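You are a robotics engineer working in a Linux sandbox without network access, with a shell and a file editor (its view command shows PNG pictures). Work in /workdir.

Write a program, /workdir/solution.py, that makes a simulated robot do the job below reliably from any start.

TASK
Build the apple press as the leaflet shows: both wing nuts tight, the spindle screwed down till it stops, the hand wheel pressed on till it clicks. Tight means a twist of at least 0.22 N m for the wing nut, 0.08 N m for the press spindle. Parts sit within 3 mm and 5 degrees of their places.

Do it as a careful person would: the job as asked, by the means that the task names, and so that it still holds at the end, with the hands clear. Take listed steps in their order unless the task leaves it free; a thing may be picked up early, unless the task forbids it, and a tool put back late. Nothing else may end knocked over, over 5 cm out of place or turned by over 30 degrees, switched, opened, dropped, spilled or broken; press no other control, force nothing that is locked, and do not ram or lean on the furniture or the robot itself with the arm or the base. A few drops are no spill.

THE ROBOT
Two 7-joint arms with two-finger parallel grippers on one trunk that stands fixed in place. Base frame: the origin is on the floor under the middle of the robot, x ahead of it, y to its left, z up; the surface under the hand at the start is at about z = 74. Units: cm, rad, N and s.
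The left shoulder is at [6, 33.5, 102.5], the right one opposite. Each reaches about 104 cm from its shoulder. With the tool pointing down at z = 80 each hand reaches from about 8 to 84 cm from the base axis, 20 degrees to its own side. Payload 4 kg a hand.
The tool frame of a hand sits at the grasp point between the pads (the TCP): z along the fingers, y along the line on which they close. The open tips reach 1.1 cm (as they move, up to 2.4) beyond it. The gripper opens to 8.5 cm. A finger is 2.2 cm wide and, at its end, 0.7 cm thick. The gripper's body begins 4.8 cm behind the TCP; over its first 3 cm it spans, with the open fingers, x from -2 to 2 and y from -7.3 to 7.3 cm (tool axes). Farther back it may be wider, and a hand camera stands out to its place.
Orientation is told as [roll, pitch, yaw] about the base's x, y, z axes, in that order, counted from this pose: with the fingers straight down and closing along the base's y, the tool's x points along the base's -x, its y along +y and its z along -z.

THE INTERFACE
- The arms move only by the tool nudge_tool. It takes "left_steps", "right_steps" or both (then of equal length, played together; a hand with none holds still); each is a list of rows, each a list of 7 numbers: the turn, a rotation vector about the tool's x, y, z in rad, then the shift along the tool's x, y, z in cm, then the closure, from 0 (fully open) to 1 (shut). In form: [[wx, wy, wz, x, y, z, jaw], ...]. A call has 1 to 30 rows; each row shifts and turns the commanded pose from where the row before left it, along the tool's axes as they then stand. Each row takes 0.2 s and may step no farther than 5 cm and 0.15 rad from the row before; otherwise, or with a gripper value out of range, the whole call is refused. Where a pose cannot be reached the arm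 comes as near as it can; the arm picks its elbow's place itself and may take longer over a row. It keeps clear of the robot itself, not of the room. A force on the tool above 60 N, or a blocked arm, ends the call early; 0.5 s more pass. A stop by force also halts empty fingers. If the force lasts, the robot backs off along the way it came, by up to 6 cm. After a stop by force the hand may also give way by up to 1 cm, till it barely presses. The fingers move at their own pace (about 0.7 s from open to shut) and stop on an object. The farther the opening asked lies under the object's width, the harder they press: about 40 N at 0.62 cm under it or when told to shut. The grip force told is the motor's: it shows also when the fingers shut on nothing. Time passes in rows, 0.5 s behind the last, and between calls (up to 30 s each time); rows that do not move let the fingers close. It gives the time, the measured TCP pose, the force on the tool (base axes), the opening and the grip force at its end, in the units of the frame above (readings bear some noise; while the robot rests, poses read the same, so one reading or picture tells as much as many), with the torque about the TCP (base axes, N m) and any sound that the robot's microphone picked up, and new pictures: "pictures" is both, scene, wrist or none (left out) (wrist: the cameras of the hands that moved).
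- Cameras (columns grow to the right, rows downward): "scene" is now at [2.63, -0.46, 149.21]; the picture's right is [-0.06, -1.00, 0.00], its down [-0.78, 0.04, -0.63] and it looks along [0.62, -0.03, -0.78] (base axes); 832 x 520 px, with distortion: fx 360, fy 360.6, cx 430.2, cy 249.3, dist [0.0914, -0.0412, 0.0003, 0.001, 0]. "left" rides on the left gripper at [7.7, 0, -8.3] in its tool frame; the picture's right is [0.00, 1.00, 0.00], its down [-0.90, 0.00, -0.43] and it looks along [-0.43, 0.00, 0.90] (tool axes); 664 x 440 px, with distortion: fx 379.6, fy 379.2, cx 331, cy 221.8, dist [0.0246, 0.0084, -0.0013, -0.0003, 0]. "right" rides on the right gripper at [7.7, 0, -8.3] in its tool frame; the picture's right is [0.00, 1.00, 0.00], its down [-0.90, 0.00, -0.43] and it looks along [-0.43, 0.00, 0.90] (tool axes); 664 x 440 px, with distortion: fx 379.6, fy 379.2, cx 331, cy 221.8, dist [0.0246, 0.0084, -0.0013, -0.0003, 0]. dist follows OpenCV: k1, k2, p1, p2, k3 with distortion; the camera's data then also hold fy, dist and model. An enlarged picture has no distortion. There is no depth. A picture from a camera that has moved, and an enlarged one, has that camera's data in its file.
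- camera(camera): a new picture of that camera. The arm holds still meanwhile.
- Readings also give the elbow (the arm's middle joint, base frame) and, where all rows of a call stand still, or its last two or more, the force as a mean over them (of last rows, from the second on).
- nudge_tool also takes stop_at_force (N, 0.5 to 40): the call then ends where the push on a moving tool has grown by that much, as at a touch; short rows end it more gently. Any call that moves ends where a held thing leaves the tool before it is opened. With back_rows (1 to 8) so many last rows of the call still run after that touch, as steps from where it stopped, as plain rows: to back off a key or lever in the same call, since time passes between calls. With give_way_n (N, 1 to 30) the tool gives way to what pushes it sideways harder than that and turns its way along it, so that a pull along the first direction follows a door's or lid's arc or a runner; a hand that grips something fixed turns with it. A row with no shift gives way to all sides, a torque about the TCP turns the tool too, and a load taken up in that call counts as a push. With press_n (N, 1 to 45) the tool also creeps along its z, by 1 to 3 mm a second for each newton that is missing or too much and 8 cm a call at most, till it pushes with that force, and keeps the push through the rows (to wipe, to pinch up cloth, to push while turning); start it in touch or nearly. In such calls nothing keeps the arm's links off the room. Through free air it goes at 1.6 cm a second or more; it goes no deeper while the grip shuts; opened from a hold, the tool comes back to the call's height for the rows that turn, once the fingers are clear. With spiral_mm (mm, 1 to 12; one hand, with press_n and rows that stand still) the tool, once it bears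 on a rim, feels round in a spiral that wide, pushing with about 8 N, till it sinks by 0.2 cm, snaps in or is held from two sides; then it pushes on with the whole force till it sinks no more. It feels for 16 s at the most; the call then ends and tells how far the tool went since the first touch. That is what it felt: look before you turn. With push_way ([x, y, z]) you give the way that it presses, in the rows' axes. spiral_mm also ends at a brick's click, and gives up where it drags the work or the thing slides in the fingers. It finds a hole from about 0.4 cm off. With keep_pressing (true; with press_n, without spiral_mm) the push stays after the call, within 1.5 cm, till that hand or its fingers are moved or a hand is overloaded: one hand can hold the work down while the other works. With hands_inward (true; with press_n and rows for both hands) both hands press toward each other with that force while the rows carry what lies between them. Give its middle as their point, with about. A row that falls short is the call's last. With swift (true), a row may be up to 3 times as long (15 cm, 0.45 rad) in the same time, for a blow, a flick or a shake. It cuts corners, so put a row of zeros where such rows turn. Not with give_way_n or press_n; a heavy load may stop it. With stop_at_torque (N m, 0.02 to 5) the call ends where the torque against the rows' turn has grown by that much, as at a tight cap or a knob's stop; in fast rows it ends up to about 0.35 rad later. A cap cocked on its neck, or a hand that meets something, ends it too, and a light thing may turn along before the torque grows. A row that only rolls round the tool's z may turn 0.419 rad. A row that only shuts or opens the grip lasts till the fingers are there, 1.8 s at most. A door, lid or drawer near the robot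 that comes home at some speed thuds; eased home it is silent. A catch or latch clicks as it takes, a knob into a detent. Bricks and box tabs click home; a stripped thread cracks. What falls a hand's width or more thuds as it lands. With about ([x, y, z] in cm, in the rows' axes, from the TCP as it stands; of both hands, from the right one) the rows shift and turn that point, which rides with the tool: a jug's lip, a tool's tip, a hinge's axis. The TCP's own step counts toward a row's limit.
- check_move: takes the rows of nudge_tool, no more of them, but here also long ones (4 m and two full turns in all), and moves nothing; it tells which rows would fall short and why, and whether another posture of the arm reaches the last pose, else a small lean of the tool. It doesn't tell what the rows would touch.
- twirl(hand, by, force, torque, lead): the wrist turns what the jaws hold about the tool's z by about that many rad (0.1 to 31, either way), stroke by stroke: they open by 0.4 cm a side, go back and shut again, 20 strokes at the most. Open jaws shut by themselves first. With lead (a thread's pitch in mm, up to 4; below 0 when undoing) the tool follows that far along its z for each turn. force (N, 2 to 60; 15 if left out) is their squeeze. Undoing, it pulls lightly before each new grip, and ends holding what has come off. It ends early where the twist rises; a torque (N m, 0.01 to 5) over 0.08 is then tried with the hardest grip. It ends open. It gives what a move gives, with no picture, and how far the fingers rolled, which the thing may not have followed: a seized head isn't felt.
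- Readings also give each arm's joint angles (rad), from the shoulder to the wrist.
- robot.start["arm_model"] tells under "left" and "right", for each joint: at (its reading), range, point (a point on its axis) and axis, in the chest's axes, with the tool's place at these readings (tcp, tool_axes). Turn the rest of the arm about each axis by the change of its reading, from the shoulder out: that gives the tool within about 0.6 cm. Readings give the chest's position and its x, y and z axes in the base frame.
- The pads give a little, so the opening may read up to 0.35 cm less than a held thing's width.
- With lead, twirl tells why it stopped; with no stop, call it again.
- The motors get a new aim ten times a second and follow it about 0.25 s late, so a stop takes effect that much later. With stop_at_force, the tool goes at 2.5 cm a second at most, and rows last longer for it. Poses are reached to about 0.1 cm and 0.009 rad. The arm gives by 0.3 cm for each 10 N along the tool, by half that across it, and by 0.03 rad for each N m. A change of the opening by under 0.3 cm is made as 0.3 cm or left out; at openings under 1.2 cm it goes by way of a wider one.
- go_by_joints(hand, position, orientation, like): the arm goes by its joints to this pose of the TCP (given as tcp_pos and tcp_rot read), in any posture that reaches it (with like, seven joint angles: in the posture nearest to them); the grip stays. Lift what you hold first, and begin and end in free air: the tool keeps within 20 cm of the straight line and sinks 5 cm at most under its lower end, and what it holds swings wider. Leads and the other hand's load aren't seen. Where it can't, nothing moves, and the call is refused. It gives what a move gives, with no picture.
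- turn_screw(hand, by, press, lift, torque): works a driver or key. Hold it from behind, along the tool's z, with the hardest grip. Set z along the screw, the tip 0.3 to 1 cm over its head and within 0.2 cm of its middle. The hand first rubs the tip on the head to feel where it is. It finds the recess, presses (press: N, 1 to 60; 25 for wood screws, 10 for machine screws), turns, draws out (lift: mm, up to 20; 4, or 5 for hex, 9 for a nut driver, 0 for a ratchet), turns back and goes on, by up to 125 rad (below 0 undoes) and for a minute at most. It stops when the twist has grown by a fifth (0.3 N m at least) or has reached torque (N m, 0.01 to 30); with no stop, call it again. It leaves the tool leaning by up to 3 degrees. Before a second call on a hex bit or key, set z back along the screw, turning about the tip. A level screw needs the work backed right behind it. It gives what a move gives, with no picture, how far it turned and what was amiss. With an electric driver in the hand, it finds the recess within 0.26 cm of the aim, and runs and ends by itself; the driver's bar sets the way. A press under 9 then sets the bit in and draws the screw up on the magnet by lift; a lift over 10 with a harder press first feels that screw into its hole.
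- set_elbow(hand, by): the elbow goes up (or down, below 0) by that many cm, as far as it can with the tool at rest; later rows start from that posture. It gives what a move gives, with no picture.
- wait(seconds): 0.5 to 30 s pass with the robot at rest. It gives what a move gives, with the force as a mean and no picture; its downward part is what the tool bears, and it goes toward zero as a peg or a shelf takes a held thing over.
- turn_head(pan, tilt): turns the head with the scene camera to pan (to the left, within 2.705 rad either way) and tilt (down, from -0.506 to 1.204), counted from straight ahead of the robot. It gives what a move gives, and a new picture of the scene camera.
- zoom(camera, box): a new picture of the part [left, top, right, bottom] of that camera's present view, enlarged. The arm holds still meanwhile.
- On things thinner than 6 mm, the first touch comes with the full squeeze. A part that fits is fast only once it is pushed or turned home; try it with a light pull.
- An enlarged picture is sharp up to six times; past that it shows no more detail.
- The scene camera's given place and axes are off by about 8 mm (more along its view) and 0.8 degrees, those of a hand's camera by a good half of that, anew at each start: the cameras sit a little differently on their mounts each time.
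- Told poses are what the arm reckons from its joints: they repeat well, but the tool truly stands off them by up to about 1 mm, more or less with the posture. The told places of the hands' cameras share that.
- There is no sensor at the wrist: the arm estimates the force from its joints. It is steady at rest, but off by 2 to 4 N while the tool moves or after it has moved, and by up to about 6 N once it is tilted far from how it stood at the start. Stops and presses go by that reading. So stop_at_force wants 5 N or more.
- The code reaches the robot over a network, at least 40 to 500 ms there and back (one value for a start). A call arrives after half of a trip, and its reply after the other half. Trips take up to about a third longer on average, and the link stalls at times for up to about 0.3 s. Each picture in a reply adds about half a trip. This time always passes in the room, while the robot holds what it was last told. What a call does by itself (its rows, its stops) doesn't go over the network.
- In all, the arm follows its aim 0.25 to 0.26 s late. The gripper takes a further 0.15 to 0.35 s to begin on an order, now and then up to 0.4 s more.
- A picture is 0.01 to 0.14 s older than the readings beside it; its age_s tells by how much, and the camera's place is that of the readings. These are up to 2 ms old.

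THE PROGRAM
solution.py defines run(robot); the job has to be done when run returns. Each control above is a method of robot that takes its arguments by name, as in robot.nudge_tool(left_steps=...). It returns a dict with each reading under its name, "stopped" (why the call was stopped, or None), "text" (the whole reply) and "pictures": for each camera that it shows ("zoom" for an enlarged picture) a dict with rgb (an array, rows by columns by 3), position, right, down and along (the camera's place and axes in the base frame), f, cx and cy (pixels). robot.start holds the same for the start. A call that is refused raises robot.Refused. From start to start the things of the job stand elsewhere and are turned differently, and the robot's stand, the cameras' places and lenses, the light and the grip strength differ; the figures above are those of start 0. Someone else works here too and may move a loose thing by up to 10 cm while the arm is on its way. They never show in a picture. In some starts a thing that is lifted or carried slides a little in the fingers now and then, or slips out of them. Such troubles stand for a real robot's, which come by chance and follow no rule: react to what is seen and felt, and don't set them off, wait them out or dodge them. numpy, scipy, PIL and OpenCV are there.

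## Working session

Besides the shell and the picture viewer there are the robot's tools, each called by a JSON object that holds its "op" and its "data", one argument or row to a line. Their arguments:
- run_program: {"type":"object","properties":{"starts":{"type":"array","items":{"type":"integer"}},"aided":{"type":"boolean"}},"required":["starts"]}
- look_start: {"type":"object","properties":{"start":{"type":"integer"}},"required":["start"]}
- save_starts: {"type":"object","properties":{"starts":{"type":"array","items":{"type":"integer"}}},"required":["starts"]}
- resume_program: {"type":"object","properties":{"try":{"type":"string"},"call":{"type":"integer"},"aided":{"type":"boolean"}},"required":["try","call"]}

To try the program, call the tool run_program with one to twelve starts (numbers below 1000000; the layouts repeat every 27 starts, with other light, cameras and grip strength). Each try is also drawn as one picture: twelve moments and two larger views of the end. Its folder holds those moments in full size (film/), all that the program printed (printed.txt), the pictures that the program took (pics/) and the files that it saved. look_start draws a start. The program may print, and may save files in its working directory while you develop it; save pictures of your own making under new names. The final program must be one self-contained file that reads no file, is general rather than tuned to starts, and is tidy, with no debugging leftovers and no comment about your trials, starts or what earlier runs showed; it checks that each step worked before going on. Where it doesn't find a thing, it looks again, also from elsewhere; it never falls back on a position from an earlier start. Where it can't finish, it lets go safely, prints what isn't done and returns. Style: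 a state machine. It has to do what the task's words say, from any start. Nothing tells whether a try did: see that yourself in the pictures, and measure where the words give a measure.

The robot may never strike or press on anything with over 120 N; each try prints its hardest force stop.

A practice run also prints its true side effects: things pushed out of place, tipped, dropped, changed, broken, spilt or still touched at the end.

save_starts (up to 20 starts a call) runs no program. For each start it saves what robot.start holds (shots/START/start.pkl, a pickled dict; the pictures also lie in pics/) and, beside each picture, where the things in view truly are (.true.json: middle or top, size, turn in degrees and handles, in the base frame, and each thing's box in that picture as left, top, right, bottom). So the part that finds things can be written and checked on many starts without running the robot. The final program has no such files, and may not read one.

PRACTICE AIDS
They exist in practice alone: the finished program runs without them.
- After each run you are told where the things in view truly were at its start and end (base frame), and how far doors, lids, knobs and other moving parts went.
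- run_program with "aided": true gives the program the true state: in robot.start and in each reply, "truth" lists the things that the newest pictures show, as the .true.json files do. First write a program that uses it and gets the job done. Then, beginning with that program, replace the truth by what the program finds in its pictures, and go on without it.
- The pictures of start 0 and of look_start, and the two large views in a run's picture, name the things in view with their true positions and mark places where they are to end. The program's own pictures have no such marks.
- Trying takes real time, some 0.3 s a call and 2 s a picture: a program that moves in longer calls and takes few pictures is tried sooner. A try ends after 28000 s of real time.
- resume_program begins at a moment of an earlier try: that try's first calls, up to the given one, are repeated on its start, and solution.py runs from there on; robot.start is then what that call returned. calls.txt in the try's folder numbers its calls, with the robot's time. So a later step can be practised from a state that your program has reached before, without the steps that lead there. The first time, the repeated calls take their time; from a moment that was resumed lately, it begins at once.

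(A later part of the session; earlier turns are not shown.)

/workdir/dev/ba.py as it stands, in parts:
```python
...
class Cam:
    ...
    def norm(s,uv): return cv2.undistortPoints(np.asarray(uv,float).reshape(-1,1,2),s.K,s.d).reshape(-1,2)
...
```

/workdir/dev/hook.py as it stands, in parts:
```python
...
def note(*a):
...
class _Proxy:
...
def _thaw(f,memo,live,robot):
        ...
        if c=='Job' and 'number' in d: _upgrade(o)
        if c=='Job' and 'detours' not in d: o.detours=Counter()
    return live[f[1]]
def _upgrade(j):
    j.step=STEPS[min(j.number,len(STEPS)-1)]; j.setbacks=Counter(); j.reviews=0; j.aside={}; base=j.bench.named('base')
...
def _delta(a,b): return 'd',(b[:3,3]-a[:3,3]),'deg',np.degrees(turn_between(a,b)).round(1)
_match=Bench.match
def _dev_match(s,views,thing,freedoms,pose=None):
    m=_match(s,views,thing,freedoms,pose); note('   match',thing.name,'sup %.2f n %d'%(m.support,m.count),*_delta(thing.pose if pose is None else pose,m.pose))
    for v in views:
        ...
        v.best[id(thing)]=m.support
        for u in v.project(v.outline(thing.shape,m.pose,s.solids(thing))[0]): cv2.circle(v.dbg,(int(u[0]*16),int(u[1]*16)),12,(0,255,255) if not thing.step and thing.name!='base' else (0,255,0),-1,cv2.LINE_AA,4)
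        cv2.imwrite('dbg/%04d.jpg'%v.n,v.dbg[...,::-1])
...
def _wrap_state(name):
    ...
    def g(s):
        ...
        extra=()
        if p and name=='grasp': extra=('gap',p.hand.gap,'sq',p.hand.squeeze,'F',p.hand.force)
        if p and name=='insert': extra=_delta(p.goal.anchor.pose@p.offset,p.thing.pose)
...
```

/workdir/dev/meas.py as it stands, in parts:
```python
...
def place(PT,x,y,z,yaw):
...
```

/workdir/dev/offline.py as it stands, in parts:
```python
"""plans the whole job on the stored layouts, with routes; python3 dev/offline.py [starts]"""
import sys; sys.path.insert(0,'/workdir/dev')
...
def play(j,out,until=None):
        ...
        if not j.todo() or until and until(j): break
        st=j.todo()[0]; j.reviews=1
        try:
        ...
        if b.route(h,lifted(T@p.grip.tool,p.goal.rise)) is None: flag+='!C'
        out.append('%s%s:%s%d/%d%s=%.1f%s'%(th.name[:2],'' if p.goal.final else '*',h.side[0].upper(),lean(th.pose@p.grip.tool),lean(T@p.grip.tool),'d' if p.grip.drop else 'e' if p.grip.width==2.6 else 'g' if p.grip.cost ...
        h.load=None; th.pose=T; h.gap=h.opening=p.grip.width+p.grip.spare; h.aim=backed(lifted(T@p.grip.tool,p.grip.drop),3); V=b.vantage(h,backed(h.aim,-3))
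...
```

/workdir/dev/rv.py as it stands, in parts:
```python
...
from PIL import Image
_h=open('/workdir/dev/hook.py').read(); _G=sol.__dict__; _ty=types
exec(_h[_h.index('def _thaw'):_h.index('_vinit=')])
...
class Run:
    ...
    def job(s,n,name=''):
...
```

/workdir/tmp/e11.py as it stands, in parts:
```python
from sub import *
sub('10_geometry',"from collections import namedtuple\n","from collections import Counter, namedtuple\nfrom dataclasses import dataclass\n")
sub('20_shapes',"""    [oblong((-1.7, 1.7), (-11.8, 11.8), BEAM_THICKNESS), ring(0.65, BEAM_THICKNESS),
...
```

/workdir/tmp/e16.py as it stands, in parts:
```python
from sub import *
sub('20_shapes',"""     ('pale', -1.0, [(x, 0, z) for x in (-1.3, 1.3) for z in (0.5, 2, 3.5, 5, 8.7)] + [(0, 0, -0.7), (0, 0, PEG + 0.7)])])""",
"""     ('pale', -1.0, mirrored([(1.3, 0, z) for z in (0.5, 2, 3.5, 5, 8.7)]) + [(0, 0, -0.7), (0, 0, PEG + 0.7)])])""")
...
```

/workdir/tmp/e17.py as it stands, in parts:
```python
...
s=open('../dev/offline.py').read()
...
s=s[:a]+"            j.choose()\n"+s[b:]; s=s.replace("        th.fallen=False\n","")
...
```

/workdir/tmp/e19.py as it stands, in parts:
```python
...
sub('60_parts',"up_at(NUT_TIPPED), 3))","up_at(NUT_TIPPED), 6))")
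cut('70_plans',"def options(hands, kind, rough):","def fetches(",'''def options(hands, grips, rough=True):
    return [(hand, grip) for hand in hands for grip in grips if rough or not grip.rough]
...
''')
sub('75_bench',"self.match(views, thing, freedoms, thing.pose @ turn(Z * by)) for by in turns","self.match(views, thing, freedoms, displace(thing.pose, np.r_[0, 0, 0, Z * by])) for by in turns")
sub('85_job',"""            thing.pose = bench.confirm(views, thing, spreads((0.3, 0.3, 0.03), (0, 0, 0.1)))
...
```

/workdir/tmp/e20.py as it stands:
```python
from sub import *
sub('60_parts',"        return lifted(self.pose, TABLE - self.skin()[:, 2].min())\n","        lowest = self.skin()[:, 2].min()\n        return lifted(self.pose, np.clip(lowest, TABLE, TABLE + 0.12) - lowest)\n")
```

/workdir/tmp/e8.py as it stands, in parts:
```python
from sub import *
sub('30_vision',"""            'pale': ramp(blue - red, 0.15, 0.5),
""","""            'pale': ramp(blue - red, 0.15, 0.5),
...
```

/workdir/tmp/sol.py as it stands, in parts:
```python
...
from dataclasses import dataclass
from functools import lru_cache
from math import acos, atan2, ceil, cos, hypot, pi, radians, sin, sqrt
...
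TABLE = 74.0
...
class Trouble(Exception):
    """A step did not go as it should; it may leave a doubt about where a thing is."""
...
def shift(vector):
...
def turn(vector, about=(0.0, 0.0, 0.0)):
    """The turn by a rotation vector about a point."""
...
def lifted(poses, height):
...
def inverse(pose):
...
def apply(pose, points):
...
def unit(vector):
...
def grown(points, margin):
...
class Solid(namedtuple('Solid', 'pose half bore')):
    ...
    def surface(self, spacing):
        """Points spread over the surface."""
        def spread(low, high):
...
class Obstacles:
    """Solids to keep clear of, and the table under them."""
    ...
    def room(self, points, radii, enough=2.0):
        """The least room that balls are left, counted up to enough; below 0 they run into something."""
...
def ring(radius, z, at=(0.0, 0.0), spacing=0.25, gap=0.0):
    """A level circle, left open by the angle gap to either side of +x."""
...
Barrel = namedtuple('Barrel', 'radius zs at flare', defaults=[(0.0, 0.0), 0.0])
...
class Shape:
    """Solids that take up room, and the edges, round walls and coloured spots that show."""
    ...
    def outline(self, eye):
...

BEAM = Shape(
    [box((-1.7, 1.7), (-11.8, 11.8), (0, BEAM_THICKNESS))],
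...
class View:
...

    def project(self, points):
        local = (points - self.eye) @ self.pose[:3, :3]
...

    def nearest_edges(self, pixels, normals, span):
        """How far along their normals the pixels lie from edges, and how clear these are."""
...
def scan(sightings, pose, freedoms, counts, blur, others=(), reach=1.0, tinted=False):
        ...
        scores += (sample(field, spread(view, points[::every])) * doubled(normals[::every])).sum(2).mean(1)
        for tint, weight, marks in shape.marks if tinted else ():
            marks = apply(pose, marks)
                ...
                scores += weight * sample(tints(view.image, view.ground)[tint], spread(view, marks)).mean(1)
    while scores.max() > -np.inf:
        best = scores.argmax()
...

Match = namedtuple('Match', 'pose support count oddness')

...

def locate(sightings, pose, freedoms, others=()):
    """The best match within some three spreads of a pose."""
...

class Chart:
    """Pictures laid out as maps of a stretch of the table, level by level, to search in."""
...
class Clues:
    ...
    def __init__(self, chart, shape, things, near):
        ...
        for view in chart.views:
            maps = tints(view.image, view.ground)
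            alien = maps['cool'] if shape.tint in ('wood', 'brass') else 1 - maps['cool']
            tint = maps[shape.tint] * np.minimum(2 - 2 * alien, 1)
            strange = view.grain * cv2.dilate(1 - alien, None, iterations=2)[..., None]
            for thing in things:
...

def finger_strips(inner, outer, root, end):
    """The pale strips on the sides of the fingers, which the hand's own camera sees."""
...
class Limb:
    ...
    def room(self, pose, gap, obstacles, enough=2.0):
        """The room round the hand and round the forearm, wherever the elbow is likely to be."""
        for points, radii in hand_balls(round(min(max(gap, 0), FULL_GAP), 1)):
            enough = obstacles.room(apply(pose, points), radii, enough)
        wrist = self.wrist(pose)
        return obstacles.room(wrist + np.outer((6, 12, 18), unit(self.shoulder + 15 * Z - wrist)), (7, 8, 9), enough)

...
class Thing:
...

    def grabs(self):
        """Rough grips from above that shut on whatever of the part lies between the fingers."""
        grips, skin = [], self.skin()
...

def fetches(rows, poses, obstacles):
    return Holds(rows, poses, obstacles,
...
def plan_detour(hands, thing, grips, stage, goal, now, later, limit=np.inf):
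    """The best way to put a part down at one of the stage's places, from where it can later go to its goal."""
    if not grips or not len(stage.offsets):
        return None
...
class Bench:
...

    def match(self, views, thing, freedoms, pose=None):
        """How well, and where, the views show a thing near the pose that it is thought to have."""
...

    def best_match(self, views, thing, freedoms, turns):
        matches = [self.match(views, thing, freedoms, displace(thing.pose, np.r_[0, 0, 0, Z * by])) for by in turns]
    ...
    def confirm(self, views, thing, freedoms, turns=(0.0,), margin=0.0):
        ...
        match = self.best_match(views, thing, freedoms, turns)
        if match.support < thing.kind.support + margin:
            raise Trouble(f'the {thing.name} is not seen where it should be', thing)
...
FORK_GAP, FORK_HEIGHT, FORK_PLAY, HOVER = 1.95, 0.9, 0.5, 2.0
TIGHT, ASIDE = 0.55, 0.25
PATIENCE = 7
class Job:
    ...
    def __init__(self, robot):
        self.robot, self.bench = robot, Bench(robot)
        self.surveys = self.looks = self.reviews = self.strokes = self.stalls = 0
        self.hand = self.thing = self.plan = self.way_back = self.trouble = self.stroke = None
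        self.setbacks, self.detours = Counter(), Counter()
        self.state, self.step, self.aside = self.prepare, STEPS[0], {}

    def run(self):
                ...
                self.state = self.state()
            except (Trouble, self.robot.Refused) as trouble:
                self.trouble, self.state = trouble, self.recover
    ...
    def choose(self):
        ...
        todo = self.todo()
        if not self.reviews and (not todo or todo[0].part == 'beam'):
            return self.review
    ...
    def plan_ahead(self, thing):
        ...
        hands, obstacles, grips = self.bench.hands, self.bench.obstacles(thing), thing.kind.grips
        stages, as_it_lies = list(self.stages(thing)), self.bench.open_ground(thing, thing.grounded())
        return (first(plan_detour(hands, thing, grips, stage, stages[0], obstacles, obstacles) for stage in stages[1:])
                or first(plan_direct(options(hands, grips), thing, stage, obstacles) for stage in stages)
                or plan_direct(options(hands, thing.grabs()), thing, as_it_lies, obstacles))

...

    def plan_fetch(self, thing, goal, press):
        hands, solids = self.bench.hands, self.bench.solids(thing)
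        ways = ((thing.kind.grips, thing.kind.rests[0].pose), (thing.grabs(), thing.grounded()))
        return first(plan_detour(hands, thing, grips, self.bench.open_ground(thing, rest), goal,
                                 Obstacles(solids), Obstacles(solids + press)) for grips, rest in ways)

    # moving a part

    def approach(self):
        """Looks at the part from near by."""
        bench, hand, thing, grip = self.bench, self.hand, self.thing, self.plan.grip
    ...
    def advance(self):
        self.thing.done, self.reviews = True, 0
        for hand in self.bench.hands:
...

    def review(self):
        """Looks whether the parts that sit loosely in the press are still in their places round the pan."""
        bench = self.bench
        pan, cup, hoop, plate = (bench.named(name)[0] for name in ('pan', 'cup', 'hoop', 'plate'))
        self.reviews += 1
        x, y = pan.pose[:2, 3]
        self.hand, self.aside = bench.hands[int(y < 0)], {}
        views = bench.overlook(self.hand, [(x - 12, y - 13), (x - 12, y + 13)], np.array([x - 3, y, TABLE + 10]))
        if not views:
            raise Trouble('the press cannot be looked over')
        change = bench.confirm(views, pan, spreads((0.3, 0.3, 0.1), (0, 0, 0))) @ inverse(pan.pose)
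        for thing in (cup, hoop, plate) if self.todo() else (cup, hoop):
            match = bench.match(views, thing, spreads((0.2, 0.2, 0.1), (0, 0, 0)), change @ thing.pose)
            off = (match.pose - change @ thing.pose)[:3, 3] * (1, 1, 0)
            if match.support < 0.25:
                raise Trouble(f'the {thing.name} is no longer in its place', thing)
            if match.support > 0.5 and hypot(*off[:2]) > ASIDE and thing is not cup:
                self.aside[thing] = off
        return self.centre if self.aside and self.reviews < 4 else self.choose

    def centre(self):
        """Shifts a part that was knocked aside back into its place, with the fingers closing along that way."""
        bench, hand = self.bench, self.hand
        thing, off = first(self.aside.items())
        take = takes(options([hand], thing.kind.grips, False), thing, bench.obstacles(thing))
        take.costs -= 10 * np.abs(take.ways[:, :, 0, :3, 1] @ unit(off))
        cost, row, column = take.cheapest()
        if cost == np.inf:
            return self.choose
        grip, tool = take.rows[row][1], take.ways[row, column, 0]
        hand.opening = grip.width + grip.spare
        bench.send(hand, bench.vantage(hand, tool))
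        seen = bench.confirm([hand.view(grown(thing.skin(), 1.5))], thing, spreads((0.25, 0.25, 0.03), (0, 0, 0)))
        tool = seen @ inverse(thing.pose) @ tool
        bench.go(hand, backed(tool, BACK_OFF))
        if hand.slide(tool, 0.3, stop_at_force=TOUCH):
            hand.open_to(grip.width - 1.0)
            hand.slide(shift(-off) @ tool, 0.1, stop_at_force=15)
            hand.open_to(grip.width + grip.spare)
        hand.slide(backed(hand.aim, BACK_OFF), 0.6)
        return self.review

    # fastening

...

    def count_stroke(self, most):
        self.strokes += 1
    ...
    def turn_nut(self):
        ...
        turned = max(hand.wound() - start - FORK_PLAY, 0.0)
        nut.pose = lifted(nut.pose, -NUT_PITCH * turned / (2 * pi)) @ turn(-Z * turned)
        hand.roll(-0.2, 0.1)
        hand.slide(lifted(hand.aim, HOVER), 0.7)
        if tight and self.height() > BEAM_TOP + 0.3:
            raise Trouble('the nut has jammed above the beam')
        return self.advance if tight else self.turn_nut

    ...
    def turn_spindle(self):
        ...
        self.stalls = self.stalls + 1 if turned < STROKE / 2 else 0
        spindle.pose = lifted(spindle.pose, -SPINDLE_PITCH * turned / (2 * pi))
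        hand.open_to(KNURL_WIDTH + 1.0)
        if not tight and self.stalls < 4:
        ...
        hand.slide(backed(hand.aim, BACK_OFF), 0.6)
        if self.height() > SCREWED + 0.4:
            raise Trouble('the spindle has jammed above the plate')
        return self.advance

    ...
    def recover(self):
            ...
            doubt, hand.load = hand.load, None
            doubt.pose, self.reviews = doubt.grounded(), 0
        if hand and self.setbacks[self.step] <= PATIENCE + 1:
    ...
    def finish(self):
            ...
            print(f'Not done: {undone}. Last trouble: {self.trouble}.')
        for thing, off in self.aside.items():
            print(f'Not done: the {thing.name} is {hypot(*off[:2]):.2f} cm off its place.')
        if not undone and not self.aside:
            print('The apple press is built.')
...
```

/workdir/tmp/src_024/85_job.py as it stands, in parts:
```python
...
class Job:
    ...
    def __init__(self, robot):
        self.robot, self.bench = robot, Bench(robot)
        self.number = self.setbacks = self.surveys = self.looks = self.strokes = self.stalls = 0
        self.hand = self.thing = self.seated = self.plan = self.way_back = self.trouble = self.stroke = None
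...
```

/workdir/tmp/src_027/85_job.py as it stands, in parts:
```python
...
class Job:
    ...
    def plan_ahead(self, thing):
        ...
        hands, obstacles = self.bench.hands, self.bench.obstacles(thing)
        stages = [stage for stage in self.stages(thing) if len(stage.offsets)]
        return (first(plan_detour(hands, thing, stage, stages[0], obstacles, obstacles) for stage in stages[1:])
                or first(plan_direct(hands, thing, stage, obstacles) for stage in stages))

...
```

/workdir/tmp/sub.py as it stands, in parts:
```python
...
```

```bash
cd /workdir && sed -n 200,240p src/10_geometry.py && cat > tmp/e21.py <<'E'
from sub import *
# colour in locate
sub('10_geometry','from functools import lru_cache','from functools import cached_property, lru_cache')
sub('30_vision','''    def project(self, points):''','''    @cached_property
    def tints(self):
        return tints(self.image, self.ground)

    def project(self, points):''')
sub('30_vision','''    def nearest_edges(self''','''    def marks(self, shape, pose, others):
        """Yields a weighted map for each of a shape's colours, and the spots of that colour that are in sight."""
        for tint, weight, spots in shape.marks:
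            spots = apply(pose, spots)
            spots = spots[self.shows(spots, others)]
            if len(spots):
                yield weight * self.tints[tint], spots

    def nearest_edges(self''')
cut('30_vision','        for tint, weight, marks in shape.marks if tinted','    while scores.max() > -np.inf','''        for values, spots in view.marks(shape, pose, others) if tinted else ():
            scores += sample(values, spread(view, spots)).mean(1)
''')
sub('30_vision',"Match = namedtuple('Match', 'pose support count oddness')","Match = namedtuple('Match', 'pose support count oddness colour', defaults=[0.0])")
cut('30_vision','def locate(','class Chart:','''def coloured(match, sightings, others):
    """The match, with how well the colours round it suit the shape."""
    colour = sum(sample(values, view.project(spots)[None]).mean()
                 for view, shape in sightings for values, spots in view.marks(shape, match.pose, others))
    return match._replace(colour=float(colour) / len(sightings))


def locate(sightings, pose, freedoms, others=(), tinted=False):
    """The best match within some three spreads of a pose. Colours help to tell a thing from its shadow."""
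    travel = 3 * np.linalg.norm(motions(apply(pose, sightings[0][1].skin), pose, freedoms), axis=2).max(1)
    step = 0.1
    while np.prod(2 * np.floor(travel / step) + 1) > 6000:
        step *= 1.15
    starts = scan(sightings, pose, freedoms, np.floor(travel / step), 0.5 * step, others, 3.0, tinted)
    matches = [fit(sightings, pose, freedoms, (1.2 * step, 0.12, 0.08, 0.05, 0.04), others, start)
               for start in itertools.islice(starts, 5)]
    return max((coloured(match, sightings, others) if tinted else match for match in matches),
               key=lambda match: match.support + 0.3 * match.colour - 0.005 * match.oddness)


''')
sub('30_vision','''            maps = tints(view.image, view.ground)
            alien = maps['cool'] if shape.tint in ('wood', 'brass') else 1 - maps['cool']
            tint = maps[shape.tint] * np.minimum(2 - 2 * alien, 1)
''','''            alien = view.tints['cool'] if shape.tint in ('wood', 'brass') else 1 - view.tints['cool']
            tint = view.tints[shape.tint] * np.minimum(2 - 2 * alien, 1)
''')
cut('75_bench','    def match(self, views','    def best_match','''    def match(self, views, thing, freedoms, pose=None, shape=None):
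        """How well, and where, the views show a thing near the pose that it is thought to have."""
        pose = thing.pose if pose is None else pose
        in_the_open = bool(thing.kind.grips) and not thing.carrier and not thing.fallen
        sightings = [(view, shape or thing.shape) for view in views]
        return locate(sightings, pose, freedoms, self.near(pose, thing), in_the_open)

    def gauge(self, views, thing, spread, pose=None):
        """Matches a thing in the press by its top: at like heights, the errors of a camera cancel."""
        freedoms = spreads((spread, spread, 0.1), (0, 0, 0.005 * (len(thing.kind.twins) < 5)))
        match = self.match(views, thing, freedoms, pose, TOPS.get(thing.name))
        if match.support < 0.25:
            raise Trouble(f'the {thing.name} is no longer in its place', thing)
        return match

''')
sub('75_bench','        if match.support < thing.kind.support + margin:','        if match.support + 0.15 * match.colour < thing.kind.support + margin:')
sub('20_shapes','''BEAM = Shape(''','''TOPS = {'base': Shape(BASE.solids, [ring(0.8, SHOULDER, at, 0.1) for at in POSTS],
                      [*[Barrel(0.8, (13, 18.2), at) for at in POSTS], *BASE.barrels[2:]]),
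        'plate': Shape(PLATE.solids, [ring(1.36, 8.52, spacing=0.1), ring(1.04, PLATE_TOP, spacing=0.1)],
                       [Barrel(1.39, (6.5, 8.2))])}

BEAM = Shape(''')
# review and centre
cut('85_job','    def review(self):','    # fastening','''    def review(self):
        """Measures how far the parts that sit loosely in the press are from the middle between the posts."""
        bench, still_open = self.bench, bool(self.todo())
        base, cup, hoop, plate, beam = (bench.named(name)[0] for name in ('base', 'cup', 'hoop', 'plate', 'beam'))
        x, y = base.pose[:2, 3]
        self.hand, self.reviewed = bench.hands[int(y < 0)], True
        views = bench.overlook(self.hand, [(x - 12, y - 13), (x - 12, y + 13)], np.array([x - 3, y, TABLE + 10]))
        if not views:
            raise Trouble('the press cannot be looked over')
        datum = base if still_open else beam
        change = bench.gauge(views, datum, 0.3).pose @ inverse(datum.pose)
        for thing in (cup, hoop, plate) if still_open else (cup, hoop):
            match = bench.gauge(views, thing, 0.2, change @ thing.pose)
            if match.support > 0.5 and thing is not cup:
                self.offsets[thing] = (match.pose - change @ thing.pose)[:3, 3] * (1, 1, 0)
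        self.thing = first(thing for thing in self.astray(CENTRED if still_open else TOLERANCE)
                           if self.shifts[thing] < 3)
        return self.centre if self.thing else self.choose

    def astray(self, limit):
        return [thing for thing, off in self.offsets.items() if hypot(*off[:2]) > limit]

    def centre(self):
        """Shifts a part into the middle, with the fingers closing along that way."""
        bench, hand, thing, off = self.bench, self.hand, self.thing, self.offsets[self.thing]
        self.shifts[thing] += 1
        take = takes(options([hand], thing.kind.grips, False), thing, bench.obstacles(thing))
        take.costs -= 10 * np.abs(take.ways[:, :, 0, :3, 1] @ unit(off))
        cost, row, column = take.cheapest()
        if cost == np.inf:
            return self.choose
        grip, planned = take.rows[row][1], take.ways[row, column, 0]

        def sighted():
            view = hand.view(grown(planned[None, :3, 3], 4.0))
            return bench.gauge([view], thing, 0.25).pose @ inverse(thing.pose) @ planned

        hand.opening = grip.width + grip.spare
        bench.send(hand, bench.vantage(hand, planned))
        tool = sighted()
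        bench.go(hand, backed(tool, BACK_OFF))
        if hand.slide(tool, 0.3, stop_at_force=TOUCH):
            tool = tool @ shift(Y * (inverse(tool) @ sighted())[1, 3])
            hand.follow([tool])
            hand.open_to(grip.width - 1.0)
            hand.slide(shift(-off) @ tool, 0.1, stop_at_force=15)
            hand.open_to(grip.width + grip.spare)
        hand.slide(backed(hand.aim, BACK_OFF), 0.6)
        return self.review

''')
sub('85_job','TIGHT, ASIDE = 0.55, 0.25','TIGHT, FULL_TURNS = 0.55, 5\nCENTRED, TOLERANCE = 0.17, 0.3')
sub('85_job','self.surveys = self.looks = self.reviews = self.strokes = self.stalls = 0','self.surveys = self.looks = self.strokes = self.stalls = 0')
sub('85_job','''        self.setbacks, self.detours = Counter(), Counter()
        self.state, self.step, self.aside = self.prepare, STEPS[0], {}''','''        self.setbacks, self.detours, self.shifts, self.turns = (Counter() for _ in range(4))
        self.state, self.step, self.reviewed, self.offsets = self.prepare, STEPS[0], False, {}''')
sub('85_job','if not self.reviews and (','if not self.reviewed and (')
sub('85_job','self.thing.done, self.reviews = True, 0','self.thing.done, self.reviewed = True, False')
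sub('85_job','doubt.pose, self.reviews = doubt.grounded(), 0','doubt.pose, self.reviewed = doubt.grounded(), False')
sub('85_job','''        for thing, off in self.aside.items():
            print(f'Not done: the {thing.name} is {hypot(*off[:2]):.2f} cm off its place.')
        if not undone and not self.aside:''','''        for thing in self.astray(TOLERANCE):
            print(f'Not done: the {thing.name} is {np.linalg.norm(self.offsets[thing]):.2f} cm off its place.')
        if not undone and not self.astray(TOLERANCE):''')
# tight by height or by turns
sub('85_job','''    def count_stroke(self, most):''','''    def sink(self, turned, pitch):
        self.turns[self.thing] += turned / (2 * pi)
        self.thing.pose = lifted(self.thing.pose, -pitch * turned / (2 * pi))

    def check_home(self, height):
        """A part that has come to a stop has to be low enough, or to have gone round often enough."""
        if self.height() > height and self.turns[self.thing] < FULL_TURNS:
            raise Trouble(f'the {self.thing.name} has jammed on its way down')

    def count_stroke(self, most):''')
sub('85_job','''        nut.pose = lifted(nut.pose, -NUT_PITCH * turned / (2 * pi)) @ turn(-Z * turned)
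''','''        nut.pose = nut.pose @ turn(-Z * turned)
        self.sink(turned, NUT_PITCH)
''')
sub('85_job','''        if tight and self.height() > BEAM_TOP + 0.3:
            raise Trouble('the nut has jammed above the beam')
        return self.advance if tight else self.turn_nut''','''        if not tight:
            return self.turn_nut
        self.check_home(BEAM_TOP + 0.3)
        return self.advance''')
sub('85_job','''        spindle.pose = lifted(spindle.pose, -SPINDLE_PITCH * turned / (2 * pi))
''','''        self.sink(turned, SPINDLE_PITCH)
''')
sub('85_job','''        if self.height() > SCREWED + 0.4:
            raise Trouble('the spindle has jammed above the plate')
''','''        self.check_home(SCREWED + 0.4)
''')
# local grabs
cut('60_parts','\n    def grabs(self):',None,'')
sub('40_arm','''def finger_strips(''','''def hand_room(pose, gap, obstacles, enough):
    for points, radii in hand_balls(round(min(max(gap, 0), FULL_GAP), 1)):
        enough = obstacles.room(apply(pose, points), radii, enough) if enough >= 0 else enough
    return enough


def finger_strips(''')
sub('40_arm','''        for points, radii in hand_balls(round(min(max(gap, 0), FULL_GAP), 1)):
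            enough = obstacles.room(apply(pose, points), radii, enough)
        wrist = self.wrist(pose)
''','''        wrist, enough = self.wrist(pose), hand_room(pose, gap, obstacles, enough)
''')
sub('70_plans','''def fetches(rows''','''def grabs(thing, obstacles):
    """Rough grips from above that shut on whatever bit of a part lies between the fingers, and have room."""
    skin = np.vstack([solid.surface(0.25) for solid in thing.solids()])
    spots, middle, grips = skin[skin[:, 2] > TABLE + 0.55], skin.mean(0), []
    for closing in map(heading, fan(24, pi)):
        side = np.cross(closing, Z)
        for spot in spots[np.unique(np.round(spots @ np.c_[side, 0.7 * Z] / 0.7), axis=0, return_index=True)[1]]:
            for grip in pinches(spot, closing, min(0.8, spot[2] - TABLE - 0.2), 0.0, 0.8, range(-52, 53, 13)):
                x, y, z = apply(inverse(grip.tool), skin).T
                inset = np.minimum(PAD - np.abs(x), tip(0.0) - z)
                touched, held = y[inset > -0.1], y[inset > 0.3]
                if len(held) and np.ptp(touched) < FULL_GAP - 1:
                    width = np.ptp(touched) + 0.2
                    tool = grip.tool @ shift((0, (touched.min() + touched.max()) / 2, tip(0.0) - tip(width)))
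                    cost = 1 + 4 * (np.ptp(touched) - np.ptp(held)) + 0.4 * abs((spot - middle) @ side)
                    grips.append(grip._replace(tool=tool, width=width, cost=cost + 2 * (held.size < 20), rough=True))
    roomy = (grip for grip in sorted(grips, key=lambda grip: grip.cost)
             if hand_room(grip.tool, grip.width + grip.spare, obstacles, GOOD_ROOM) > LEAST_ROOM)
    return [grip._replace(tool=inverse(thing.pose) @ grip.tool) for grip in itertools.islice(roomy, 400)]


def fetches(rows''')
sub('85_job','plan_direct(options(hands, thing.grabs()), thing','plan_direct(options(hands, grabs(thing, obstacles)), thing')
cut('85_job','    def plan_fetch(','    # moving a part','''    def plan_fetch(self, thing, goal, press):
        bench, now = self.bench, self.bench.obstacles(thing)

        def plan_with(grips, rest):
            stage, later = bench.open_ground(thing, rest), Obstacles(bench.solids(thing) + press)
            return plan_detour(bench.hands, thing, grips, stage, goal, now, later)

        return plan_with(thing.kind.grips, thing.kind.rests[0].pose) or plan_with(grabs(thing, now), thing.grounded())

''')
# dev tools
sub('dev/hook.py','''def _dev_match(s,views,thing,freedoms,pose=None):
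    m=_match(s,views,thing,freedoms,pose); note('   match',thing.name,'sup %.2f n %d'%(m.support,m.count),*_delta(thing.pose if pose is None else pose,m.pose))''','''def _dev_match(s,views,thing,freedoms,pose=None,shape=None):
    m=_match(s,views,thing,freedoms,pose,shape); note('   match',thing.name,'sup %.2f n %d'%(m.support,m.count),*_delta(thing.pose if pose is None else pose,m.pose),'col %.2f'%m.colour)''')
sub('dev/hook.py','v.outline(thing.shape,m.pose,s.solids(thing))','v.outline(shape or thing.shape,m.pose,s.solids(thing))')
sub('dev/hook.py',"        if c=='Job' and 'detours' not in d: o.detours=Counter()\n","        if c=='Job' and 'detours' not in d: o.detours=Counter()\n        if c=='Job' and 'shifts' not in d: o.shifts=Counter(); o.turns=Counter(); o.offsets={}; o.reviewed=bool(o.reviews)\n")
sub('dev/hook.py',"        if p and name=='grasp': extra=","        if name=='review': extra=[x for t,o in s.offsets.items() for x in (t.name,o[:2])]\n        if name=='advance' and s.turns[s.thing]: extra=('turns',float(s.turns[s.thing]))\n        if p and name=='grasp': extra=")
sub('dev/offline.py','j.reviews=1','j.reviewed=True')
sub('dev/offline.py',"'g' if p.grip.cost==p.grip.width","'g' if p.grip.spare==0.8 and p.grip.rough")
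E
cd tmp && python3 e21.py && cd .. && python3 build.py && cat > tmp/t31.py <<'E'
import sys; sys.path.insert(0,'/workdir/dev')
from rv import *
from sol import *
import time
R=Run('029_start115'); j=R.job(743,'choose'); b=j.bench; th=b.named('spindle')[0]; base=b.named('base')[0]
np.set_printoptions(precision=2,suppress=True)
O=b.obstacles(th); t=time.time(); g=grabs(th,O); print(len(g),time.time()-t)
for q in g[:60:6]: print(q.width,q.cost,q.tool[:3,3],q.tool[:3,1],(th.pose@q.tool)[:3,2])
j.choose(); p=j.plan; print(p.cost,p.hand.side,p.grip,(th.pose@p.grip.tool),time.time()-t)
E
python3 tmp/t31.py
```

```text
class Obstacles:
    """Solids to keep clear of, and the table under them."""

    def __init__(self, solids, floor=TABLE):
        self.solids, self.floor = list(solids), floor
        self.centres = np.reshape([solid.pose[:3, 3] for solid in self.solids], (-1, 3))
        self.reaches = np.reshape([np.abs(solid.pose[:3, :3]) @ solid.half for solid in self.solids], (-1, 3))

    def room(self, points, radii, enough=2.0):
        """The least room that balls are left, counted up to enough; below 0 they run into something."""
        radii = np.broadcast_to(radii, len(points))
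        low, high = (points - radii[:, None]).min(0), (points + radii[:, None]).max(0)
        least = min(enough, low[2] - self.floor)
        bounds = (np.maximum(low - self.centres, self.centres - high) - self.reaches).max(1)
        for k in np.argsort(bounds):
            if bounds[k] >= least or least < 0:
                break
            least = min(least, (self.solids[k].distances(points) - radii).min())
        return float(least)


# ------------------------------------------------------------------------------- outlines

def stroke(a, b, spacing=0.25):
    """An edge as rows of a point and the way the edge runs there."""
    a, b = np.array(a, float), np.array(b, float)
    count = max(2, round(np.linalg.norm(b - a) / spacing))
    shares = (np.arange(count)[:, None] + 0.5) / count
    return np.c_[a + (b - a) * shares, np.tile(unit(b - a), (count, 1))]


def chain(corners, spacing=0.25):
    return np.vstack([stroke(a, b, spacing) for a, b in zip(corners, corners[1:])])


def oblong(xs, ys, z, spacing=0.25):
    return chain([(xs[i], ys[j], z) for i, j in ((0, 0), (1, 0), (1, 1), (0, 1), (0, 0))], spacing)


def ring(radius, z, at=(0.0, 0.0), spacing=0.25, gap=0.0):
    """A level circle, left open by the angle gap to either side of +x."""
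41 2.1641616821289062
1.8299473644250825 1.720463704023575 [1.69 2.8  7.39] [ 0.05 -0.13  0.99] [ 0.61  0.16 -0.78]
2.5584185262687074 2.2386963188103217 [0.87 2.94 7.13] [ 0.43 -0.12  0.89] [ 0.18  0.14 -0.97]
4.501500902151798 4.9211055885384365 [0.96 1.79 1.89] [-0.43  0.12 -0.89] [ 0.18  0.14 -0.97]
2.7527591699327703 6.38884677748322 [1.5  1.94 0.43] [-0.55  0.11 -0.83] [ 0.56  0.56 -0.62]
2.0293749059704327 8.061137046911352 [ 1.01  2.25 -0.1 ] [ 0.74 -0.09  0.66] [ 0.31  0.55 -0.78]
4.718723687202346 9.22332703842501 [1.4  1.84 1.81] [ 0.43 -0.12  0.89] [ 0.35  0.27 -0.9 ]
7.521651644434269 14.31175263768346 [1.27 1.02 3.33] [ 0.43 -0.12  0.89] [ 0.35  0.27 -0.9 ]
2.334974404645522 right Grip(tool=array([[-0.78, -0.05, -0.63,  1.69],
       [ 0.62,  0.13, -0.77,  2.8 ],
       [ 0.12, -0.99, -0.07,  7.39],
       [ 0.  ,  0.  ,  0.  ,  1.  ]]), width=np.float64(1.8299473644250825), spare=0.8, cost=np.float64(1.720463704023575), rough=True, drop=0.0) [[ 0.75  0.26  0.61 55.01]
 [ 0.2  -0.97  0.16  9.07]
 [ 0.63 -0.   -0.78 78.3 ]
 [ 0.    0.    0.    1.  ]] 6.544647216796875
```

```bash
cd /workdir && python3 - <<'E'
import sys; sys.path.insert(0,'tmp')
from sub import *
sub('40_arm','        enough = obstacles.room(apply(pose, points), radii, enough) if enough >= 0 else enough\n','        enough = obstacles.room(apply(pose, points), radii, enough)\n')
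E
python3 build.py && (timeout 560 python3 tmp/t28.py 1 spindle:0:14 nut:0:10 nut:1:6 > tmp/o1.txt 2>&1 & timeout 560 python3 tmp/t28.py 2 stave:0:14 wheel:0:8 cup:1:4 beam:0:4 > tmp/o2.txt 2>&1; wait); cat tmp/o1.txt tmp/o2.txt | cut -c1-200
```

```text
spindle 0 [ -2 -33] r2.0 :R22/61=0.8[L15] 1s
spindle 0 [14 -7] r0.6 *:L30/30=6.2 :R22/61=0.7[L15] 3s
spindle 0 [-17  15] r0.2 *:L8/8r=6.0 :L22/61=0.7[L22] 2s
spindle 0 [ 8 20] r0.0 *:L22/22r=6.2 :R22/61=0.7[L22] 4s
spindle 0 [-16 -33] r2.0 :R22/61=0.7[R22] 0s
spindle 0 [ 2 31] r2.0 *:L8/8=3.8 :L22/61=0.7[L22] 2s
spindle 0 [14 13] r0.5 indle:--- 6s
spindle 0 [15 -7] r0.3 *:L32/32r=7.5 :R22/61=0.7[L15] 2s
spindle 0 [  8 -16] r0.4 *:R39/39g=2.6 :R28/55=0.9[L22] 7s
spindle 0 [11 28] r2.0 *:L25/25=5.9 :R15/68=0.8[L40] 2s
spindle 0 [  5 -13] r0.1 *:R39/39g=2.7 :L22/61=0.8[L22] 6s
spindle 0 [ -6 -35] r0.2 *:R13/13g=1.7 :L19/68=1.7[L22] 6s
spindle 0 [-3 21] r0.3 *:L22/22=4.2 :L22/61=0.7[L34] 2s
spindle 0 [ -8 -17] r2.0 :R15/68=0.9[L15] 1s
nut 0 [-15   9] r2.0 :L24/66=1.7[L0] 0s
nut 0 [-16  23] r2.0 :L20/70=1.9[L0] 0s
nut 0 [ 2 31] r0.4 *:L0/0g=1.6 :R20/70=1.8[L0] 47s
nut 0 [-10  17] r0.1 *:L0/0g=2.0 :L24/66=1.8[L0] 34s
nut 0 [-12  12] r0.4 *:L13/13g=1.8 :R24/66=1.8[L0] 43s
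nut 0 [ 6 14] r0.2 *:L9/9=13.0 :L24/66=1.7[L0] 2s
nut 0 [ -7 -33] r2.0 *:R0/0=6.5 :L24/66=1.7[L9] 12s
nut 0 [11 11] r0.3 *:L13/13g=2.7 :R24/66=1.8[L0] 46s
nut 0 [-6 32] r0.2 *:L1/1=11.2 :L24/66=1.7[L9] 2s
nut 0 [ 15 -19] r2.0 :R23/67=10.3[L0] 2s
nut 1 [-18  -2] r0.2 *:L13/13g=1.6 :L44/71=9.4[L0] 87s
nut 1 [11 -4] r0.5 t:--- 89s
nut 1 [14  4] r0.4 t:--- 75s
stave 0 [ 3 24] r0.5 *:L28/62e=8.0 :L15/15=0.7 2s
stave 0 [ -3 -35] r0.3 :R58/32d=5.7 3s
stave 0 [-14   4] r0.2 :R28/62d=5.9 4s
stave 0 [ 14 -32] r0.3 :R58/32d=5.3 3s
stave 0 [  3 -21] r2.0 :R28/62d=6.6 3s
stave 0 [-9 14] r0.1 :L34/56d=5.9 4s
Traceback (most recent call last):
  File "/workdir/tmp/t28.py", line 18, in <module>
    th.settle(P,None,LIFT); out=[]; play(j,out,lambda j:th.done)
                                    ~~~~^^^^^^^^^^^^^^^^^^^^^^^^
  File "/workdir/dev/offline.py", line 21, in play
    j.choose()
    ~~~~~~~~^^
  File "/workdir/tmp/sol.py", line 1856, in choose
    self.plan = self.plan_errand() or self.plan_step()
                                      ~~~~~~~~~~~~~~^^
  File "/workdir/tmp/sol.py", line 1892, in plan_step
    return first(self.plan_for(group, goal) for group in groups if group)
  File "/workdir/tmp/sol.py", line 1729, in first
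    return next(filter(None, results), None)
  File "/workdir/tmp/sol.py", line 1892, in <genexpr>
    return first(self.plan_for(group, goal) for group in groups if group)
                 ~~~~~~~~~~~~~^^^^^^^^^^^^^
  File "/workdir/tmp/sol.py", line 1907, in plan_for
    return plan or first(map(self.plan_ahead, things[:1]))
                   ~~~~~^^^^^^^^^^^^^^^^^^^^^^^^^^^^^^^^^^
  File "/workdir/tmp/sol.py", line 1729, in first
    return next(filter(None, results), None)
  File "/workdir/tmp/sol.py", line 1913, in plan_ahead
    return (first(plan_detour(hands, thing, grips, stage, stages[0], obstacles, obstacles) for stage in stages[1:])
            ~~~~~^^^^^^^^^^^^^^^^^^^^^^^^^^^^^^^^^^^^^^^^^^^^^^^^^^^^^^^^^^^^^^^^^^^^^^^^^^^^^^^^^^^^^^^^^^^^^^^^^^
  File "/workdir/tmp/sol.py", line 1729, in first
    return next(filter(None, results), None)
  File "/workdir/tmp/sol.py", line 1913, in <genexpr>
    return (first(plan_detour(hands, thing, grips, stage, stages[0], obstacles, obstacles) for stage in stages[1:])
                  ~~~~~~~~~~~^^^^^^^^^^^^^^^^^^^^^^^^^^^^^^^^^^^^^^^^^^^^^^^^^^^^^^^^^^^^^
  File "/workdir/tmp/sol.py", line 1392, in plan_detour
    firsts, seconds = take.usable(), put.usable()
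                                     ~~~~~~~~~~^^
  File "/workdir/tmp/sol.py", line 1321, in usable
    return [row for row in range(len(self.rows)) if self.best(row)[0] < np.inf]
                                                    ~~~~~~~~~^^^^^
  File "/workdir/tmp/sol.py", line 1309, in best
    while self.costs[row].min() < np.inf and not self.holds(row, self.costs[row].argmin()):
          ~~~~~~~~~~~~~~~~~~~^^
ValueError: zero-size array to reduction operation minimum which has no identity
```

```bash
cd /workdir && python3 - <<'E'
import sys; sys.path.insert(0,'tmp')
from sub import *
sub('70_plans','    if not grips or not len(stage.offsets):','    if not grips or not len(stage.offsets) or not len(goal.offsets):')
sub('85_job','''        stages, as_it_lies = list(self.stages(thing)), self.bench.open_ground(thing, thing.grounded())
''','''        stages = [stage for stage in self.stages(thing) if len(stage.offsets)]
        as_it_lies = self.bench.open_ground(thing, thing.grounded())
''')
sub('85_job','except (Trouble, self.robot.Refused) as trouble:','except (Trouble, ValueError, self.robot.Refused) as trouble:')
E
python3 build.py && (timeout 570 python3 tmp/t28.py 3 wheel:0:10 cup:1:5 beam:0:5 plate:1:4 hoop:0:4 > tmp/o1.txt 2>&1 & timeout 570 python3 tmp/t28.py 2 stave:0:30 > tmp/o2.txt 2>&1; wait); cat tmp/o1.txt tmp/o2.txt | cut -c1-200
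```

```text
wheel 0 [-5 19] r0.5 :L28/28=1.2[L18] 0s
wheel 0 [ -8 -29] r2.0 :L22/22=1.0[L8] 1s
wheel 0 [12 -7] r0.1 *:L13/13g=3.7 :L15/15=0.9[L2] 7s
wheel 0 [12  4] r0.6 eel:--- 4s
wheel 0 [ 6 22] r2.0 :L28/28=1.0[R8] 0s
wheel 0 [12 -4] r0.6 eel:--- 4s
wheel 0 [-15 -17] r2.0 :L28/28=1.0[L18] 0s
wheel 0 [  0 -33] r0.6 :L28/28=1.1[L2] 0s
wheel 0 [-18  -4] r0.1 :L28/28=1.1[L18] 0s
wheel 0 [-2 27] r0.3 :L15/15=0.9[L2] 0s
cup 1 [ 13 -13] r2.0 *:R48/46r=7.2 :R33/52=1.0 4s
cup 1 [  9 -20] r0.1 *:R27/22r=5.1 :R33/52=0.9 3s
cup 1 [13 31] r1.8 *:L43/43r=5.1 :R33/52=0.9 4s
cup 1 [-2 19] r2.0 *:L0/0r=4.8 :R63/22=0.8 4s
cup 1 [ 15 -15] r2.0 *:R28/13g=1.2 :R36/52=1.9 9s
beam 0 [12 31] r2.0 *:L26/26g=3.3 :R28/28=0.9 29s
beam 0 [13 19] r2.0 am:--- 34s
beam 0 [-10 -16] r1.7 :R40/40=2.4 0s
beam 0 [-10  19] r0.3 *:L15/15r=10.5 :L52/52=1.5 3s
beam 0 [ 0 24] r1.5 :L28/28=0.8 1s
plate 1 [ -9 -21] r0.5 *:R0/0r=6.7 *:R46/66r=5.7 :L8/8=0.0 9s
plate 1 [12 32] r2.0 *:L64/48r=6.0 :L28/28=0.2 39s
plate 1 [-18 -17] r0.2 *:R48/66r=6.0 :R28/28=0.2 3s
plate 1 [-16 -12] r0.4 *:R46/66r=5.8 :L15/15=0.1 3s
hoop 0 [ 7 35] r1.6 :L0/0=1.0 1s
hoop 0 [-21 -35] r0.3 :L0/0=1.0 1s
hoop 0 [-11 -26] r0.3 :L34/34=1.4 1s
hoop 0 [-10 -29] r0.1 :L8/8=1.2 1s
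stave 0 [ 3 24] r0.5 *:L28/62e=8.0 :L15/15=0.7 1s
stave 0 [ -3 -35] r0.3 :R58/32d=5.7 2s
stave 0 [-14   4] r0.2 :R28/62d=5.9 4s
stave 0 [ 14 -32] r0.3 :R58/32d=5.3 3s
stave 0 [  3 -21] r2.0 :R28/62d=6.6 3s
stave 0 [-9 14] r0.1 :L34/56d=5.9 4s
stave 0 [ 1 13] r0.2 *:L0/0g=8.0 :R58/32d=5.2 10s
stave 0 [11 32] r0.5 *:L28/62e=6.6 :L0/0=0.0 4s
stave 0 [ -4 -18] r0.3 :R52/38d=5.6 3s
stave 0 [ -6 -19] r0.3 *:R40/50e=6.8 :L0/0=0.0 3s
stave 0 [-19 -13] r2.0 :L58/32d=5.5 4s
stave 0 [-1 24] r0.4 *:L0/0e=11.4 :L52/38d=5.4 9s
stave 0 [ 8 17] r2.0 :L34/56d=6.6 3s
stave 0 [ 6 15] r0.5 :L52/38d=5.9 3s
stave 0 [-2 19] r0.1 *:L0/0e=11.2 :R58/32d=5.2 23s
stave 0 [-21 -28] r0.6 *:R22/68e=6.1 :L0/0=0.0 3s
stave 0 [10 -3] r1.0 *:L26/26g=6.1 :L52/38d=5.8 13s
stave 0 [  0 -26] r2.0 :R52/38d=5.7 3s
stave 0 [-18   5] r0.1 :R34/56d=5.7 3s
stave 0 [-15  -6] r2.0 :R34/56d=5.9 3s
stave 0 [ -3 -24] r1.8 :L52/38d=5.6 4s
stave 0 [-22  18] r2.0 :L40/50d=5.9 3s
stave 0 [10 19] r2.0 *:L26/26g=5.0 :L52/38d=5.5 10s
stave 0 [-14 -17] r2.0 :R46/44d=5.8 4s
stave 0 [-14 -24] r0.4 *:L34/56e=6.6 :L0/0=0.0 6s
stave 0 [ 13 -13] r0.1 *:R34/34e=11.7 :L58/32d=5.2 18s
stave 0 [ -5 -21] r0.5 :R46/44d=5.9 3s
stave 0 [-17 -31] r0.5 :R22/68d=6.7 3s
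stave 0 [  6 -22] r0.3 *:L22/22e=11.3 :L58/32d=5.2 22s
stave 0 [-4 26] r0.2 *:L52/38e=6.5 :L0/0=0.0 4s
```

```bash
cd /workdir && cat tmp/x_review.py; echo ----; cat tmp/x_errand.py; echo ----; cat dev/inj.py; cat > tmp/x_review.py <<'E'
_STOP=lambda j,name: name=='approach'
E
python3 build.py runs/029_start117/dbg/0303_choose.snap tmp/x_review.py; ls runs/029_start117/dbg/0303* runs/029_start115/dbg/0352* runs/029_start120/dbg/0304*
```

```text
def _resume(job):
    job.state=job.review; job.run()
_STOP=lambda s,name: name=='choose'
----
_STOP=lambda s,name: name=='approach' and s.thing.name!='nut' and s.thing.name!='spindle'
----
# dev: drops parts on purpose, skips the screwing
import random as _rnd
_RATE={'stave':0.1,'cup':0.0,'pan':0.0,'hoop':0.7,'plate':0.7,'beam':0.7,'nut':0.8,'spindle':1.0,'wheel':1.0}
PATIENCE=4
_carry=Job.carry
def carry(s):
    if not hasattr(_rnd,'_dropped'): _rnd._dropped=set(); _rnd.seed(str(s.robot.start['left_tcp_pos'])+str(s.bench.things[0].pose[:3,3].round(2)))
    h=s.hand
    if s.step not in _rnd._dropped and s.plan.goal is not s.way_back:
        _rnd._dropped.add(s.step)
        st=s.bench.route(h,lifted(s.seat(),s.plan.goal.rise))
        if st and _rnd.random()<_RATE[s.thing.name]:
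            P=[p for q in st for p in q]; z0=h.aim[2,3]-s.way_back.rise
            lo=next((i for i,p in enumerate(P) if p[2,3]>z0+6),0); k=lo if _rnd.random()<0.4 else _rnd.randint(lo,max(lo,len(P)-4))
            if k>0: h.follow(P[:k])
            o=h.opening; h.opening=min(8.5,h.gap+1.2); h.follow(P[k:k+2]+[P[k:k+2][-1]]*2); h.open_to(o)
            note('## DROP',s.thing.name,s.thing.skin().mean(0),'gap',h.gap)
            if not h.holds(): raise Trouble('dropped')
    return _carry(s)
Job.carry=carry
def reach_nut(s): return s.advance
def reach_spindle(s): return s.advance
Job.reach_nut=reach_nut; Job.reach_spindle=reach_spindle
_STOP=lambda s,name: name=='insert' and s.thing.name=='wheel' and s.plan.goal.final
_MOST=1100
runs/029_start115/dbg/0352.jpg
runs/029_start115/dbg/0352_advance.snap
runs/029_start115/dbg/0352_choose.snap
runs/029_start115/dbg/0352_review.snap
runs/029_start117/dbg/0303.jpg
runs/029_start117/dbg/0303_advance.snap
runs/029_start117/dbg/0303_choose.snap
runs/029_start117/dbg/0303_review.snap
runs/029_start120/dbg/0304.jpg
runs/029_start120/dbg/0304_advance.snap
runs/029_start120/dbg/0304_choose.snap
runs/029_start120/dbg/0304_review.snap
```

{"op": "resume_program", "data": {
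  "try": "029_start117",
  "call": 303,
  "aided": true
}}

```text
start 117: the program ran to its end; ended at 581 s after 19 calls; force stops 0; side effects: none; picture: runs/030_start117/film.png
truly, at the start (base frame, cm): steel juice cup middle [86.6, -24.8, 75.8], turned -158.0 degrees; juice pan middle [71.6, -12.8, 75.3], turned -89.0 degrees; basket stave middle [49.1, 43.1, 79.1], turned -97.0 degrees; basket stave middle [48.6, 39.1, 79.1], turned -97.0 degrees; basket stave middle [48.1, 35.2, 79.1], turned -97.0 degrees; basket stave middle [47.6, 31.2, 79.1], turned -97.0 degrees; basket stave middle [47.1, 27.2, 79.1], turned -97.0 degrees; basket stave middle [54.1, 42.5, 79.1], turned -97.0 degrees; basket stave middle [53.6, 38.5, 79.1], turned -97.0 degrees; basket stave middle [53.1, 34.5, 79.1], turned -97.0 degrees; basket stave middle [52.6, 30.6, 79.1], turned -97.0 degrees; basket stave middle [52.1, 26.6, 79.1], turned -97.0 degrees; basket hoop middle [67.3, 30.2, 74.9], turned -7.0 degrees; pressing plate middle [67.5, 47.0, 78.3], turned -23.0 degrees; cross beam middle [46.5, -20.8, 75.0], turned -89.0 degrees; wing nut middle [48.1, -2.5, 74.7], turned 20.0 degrees
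truly, at the end (base frame, cm): steel juice cup middle [55.9, 10.0, 77.0], turned -158.0 degrees; juice pan middle [66.2, 9.9, 80.9], turned -90.0 degrees; basket stave middle [69.1, 5.0, 84.5], turned -162.0 degrees; basket stave middle [71.8, 12.9, 84.5], turned 126.0 degrees; basket stave middle [63.3, 6.9, 84.5], turned 126.0 degrees; basket stave middle [63.4, 13.0, 84.5], turned -126.0 degrees; basket stave middle [62.4, 10.0, 84.5], turned -90.0 degrees; basket stave middle [72.8, 9.9, 84.5], turned 90.0 degrees; basket stave middle [69.2, 14.8, 84.5], turned 162.0 degrees; basket stave middle [65.9, 5.0, 84.5], turned 162.0 degrees; basket stave middle [66.0, 14.9, 84.5], turned -162.0 degrees; basket stave middle [71.7, 6.8, 84.5], turned 54.0 degrees; basket hoop middle [67.6, 9.8, 88.5], turned -7.0 degrees; pressing plate middle [67.5, 10.0, 85.9], turned -23.0 degrees; cross beam middle [46.5, -20.8, 75.0], turned -89.0 degrees; wing nut middle [48.1, -2.5, 74.7], turned 20.0 degrees
```

```bash
cd /workdir && cut -c1-170 runs/030_start117/log.txt; python3 build.py runs/029_start115/dbg/0352_choose.snap tmp/x_review.py
```

```text
[303 0] resume, off 0.083
[303 0] >> review
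[307 558]    match base sup 0.75 n 336 d [-0.024  0.237 -0.1  ] deg [ 0.   0.  -0.2] col 0.00
[307 558]    match cup sup 0.87 n 169 d [ 0.051 -0.013 -0.001] deg [0. 0. 0.] col 0.00
[307 558]    match hoop sup 0.93 n 483 d [ 0.065 -0.141  0.118] deg [0. 0. 0.] col 0.00
[307 558]    match plate sup 0.87 n 280 d [ 0.208 -0.274  0.035] deg [0. 0. 0.] col 0.00
[307 558]    review hoop [ 0.065 -0.141] plate [ 0.208 -0.274] cpu 2
[307 558] >> centre
[310 565]    match plate sup 0.89 n 149 d [0.067 0.01  0.31 ] deg [0. 0. 0.] col 0.00
[313 569]    match plate sup 0.88 n 145 d [-0.078 -0.013 -0.139] deg [0. 0. 0.] col 0.00
[318 576] >> review
[322 581]    match base sup 0.76 n 336 d [-0.047  0.282 -0.073] deg [ 0.   0.  -0.1] col 0.00
[322 581]    match cup sup 0.84 n 202 d [ 0.09  -0.01   0.064] deg [0. 0. 0.] col 0.00
[322 581]    match hoop sup 0.96 n 483 d [ 0.08  -0.149  0.13 ] deg [0. 0. 0.] col 0.00
[322 581]    match plate sup 0.85 n 280 d [-0.027  0.058  0.066] deg [0. 0. 0.] col 0.00
[322 581]    review hoop [ 0.08  -0.149] plate [-0.027  0.058] cpu 2
[322 581] == PLAN 14 beam [ 46.558 -20.835  74.   ] left w 3.4 cost 0.8 lean 22 22 
[322 581] dev stop
[322 581] cpu 4.749
```

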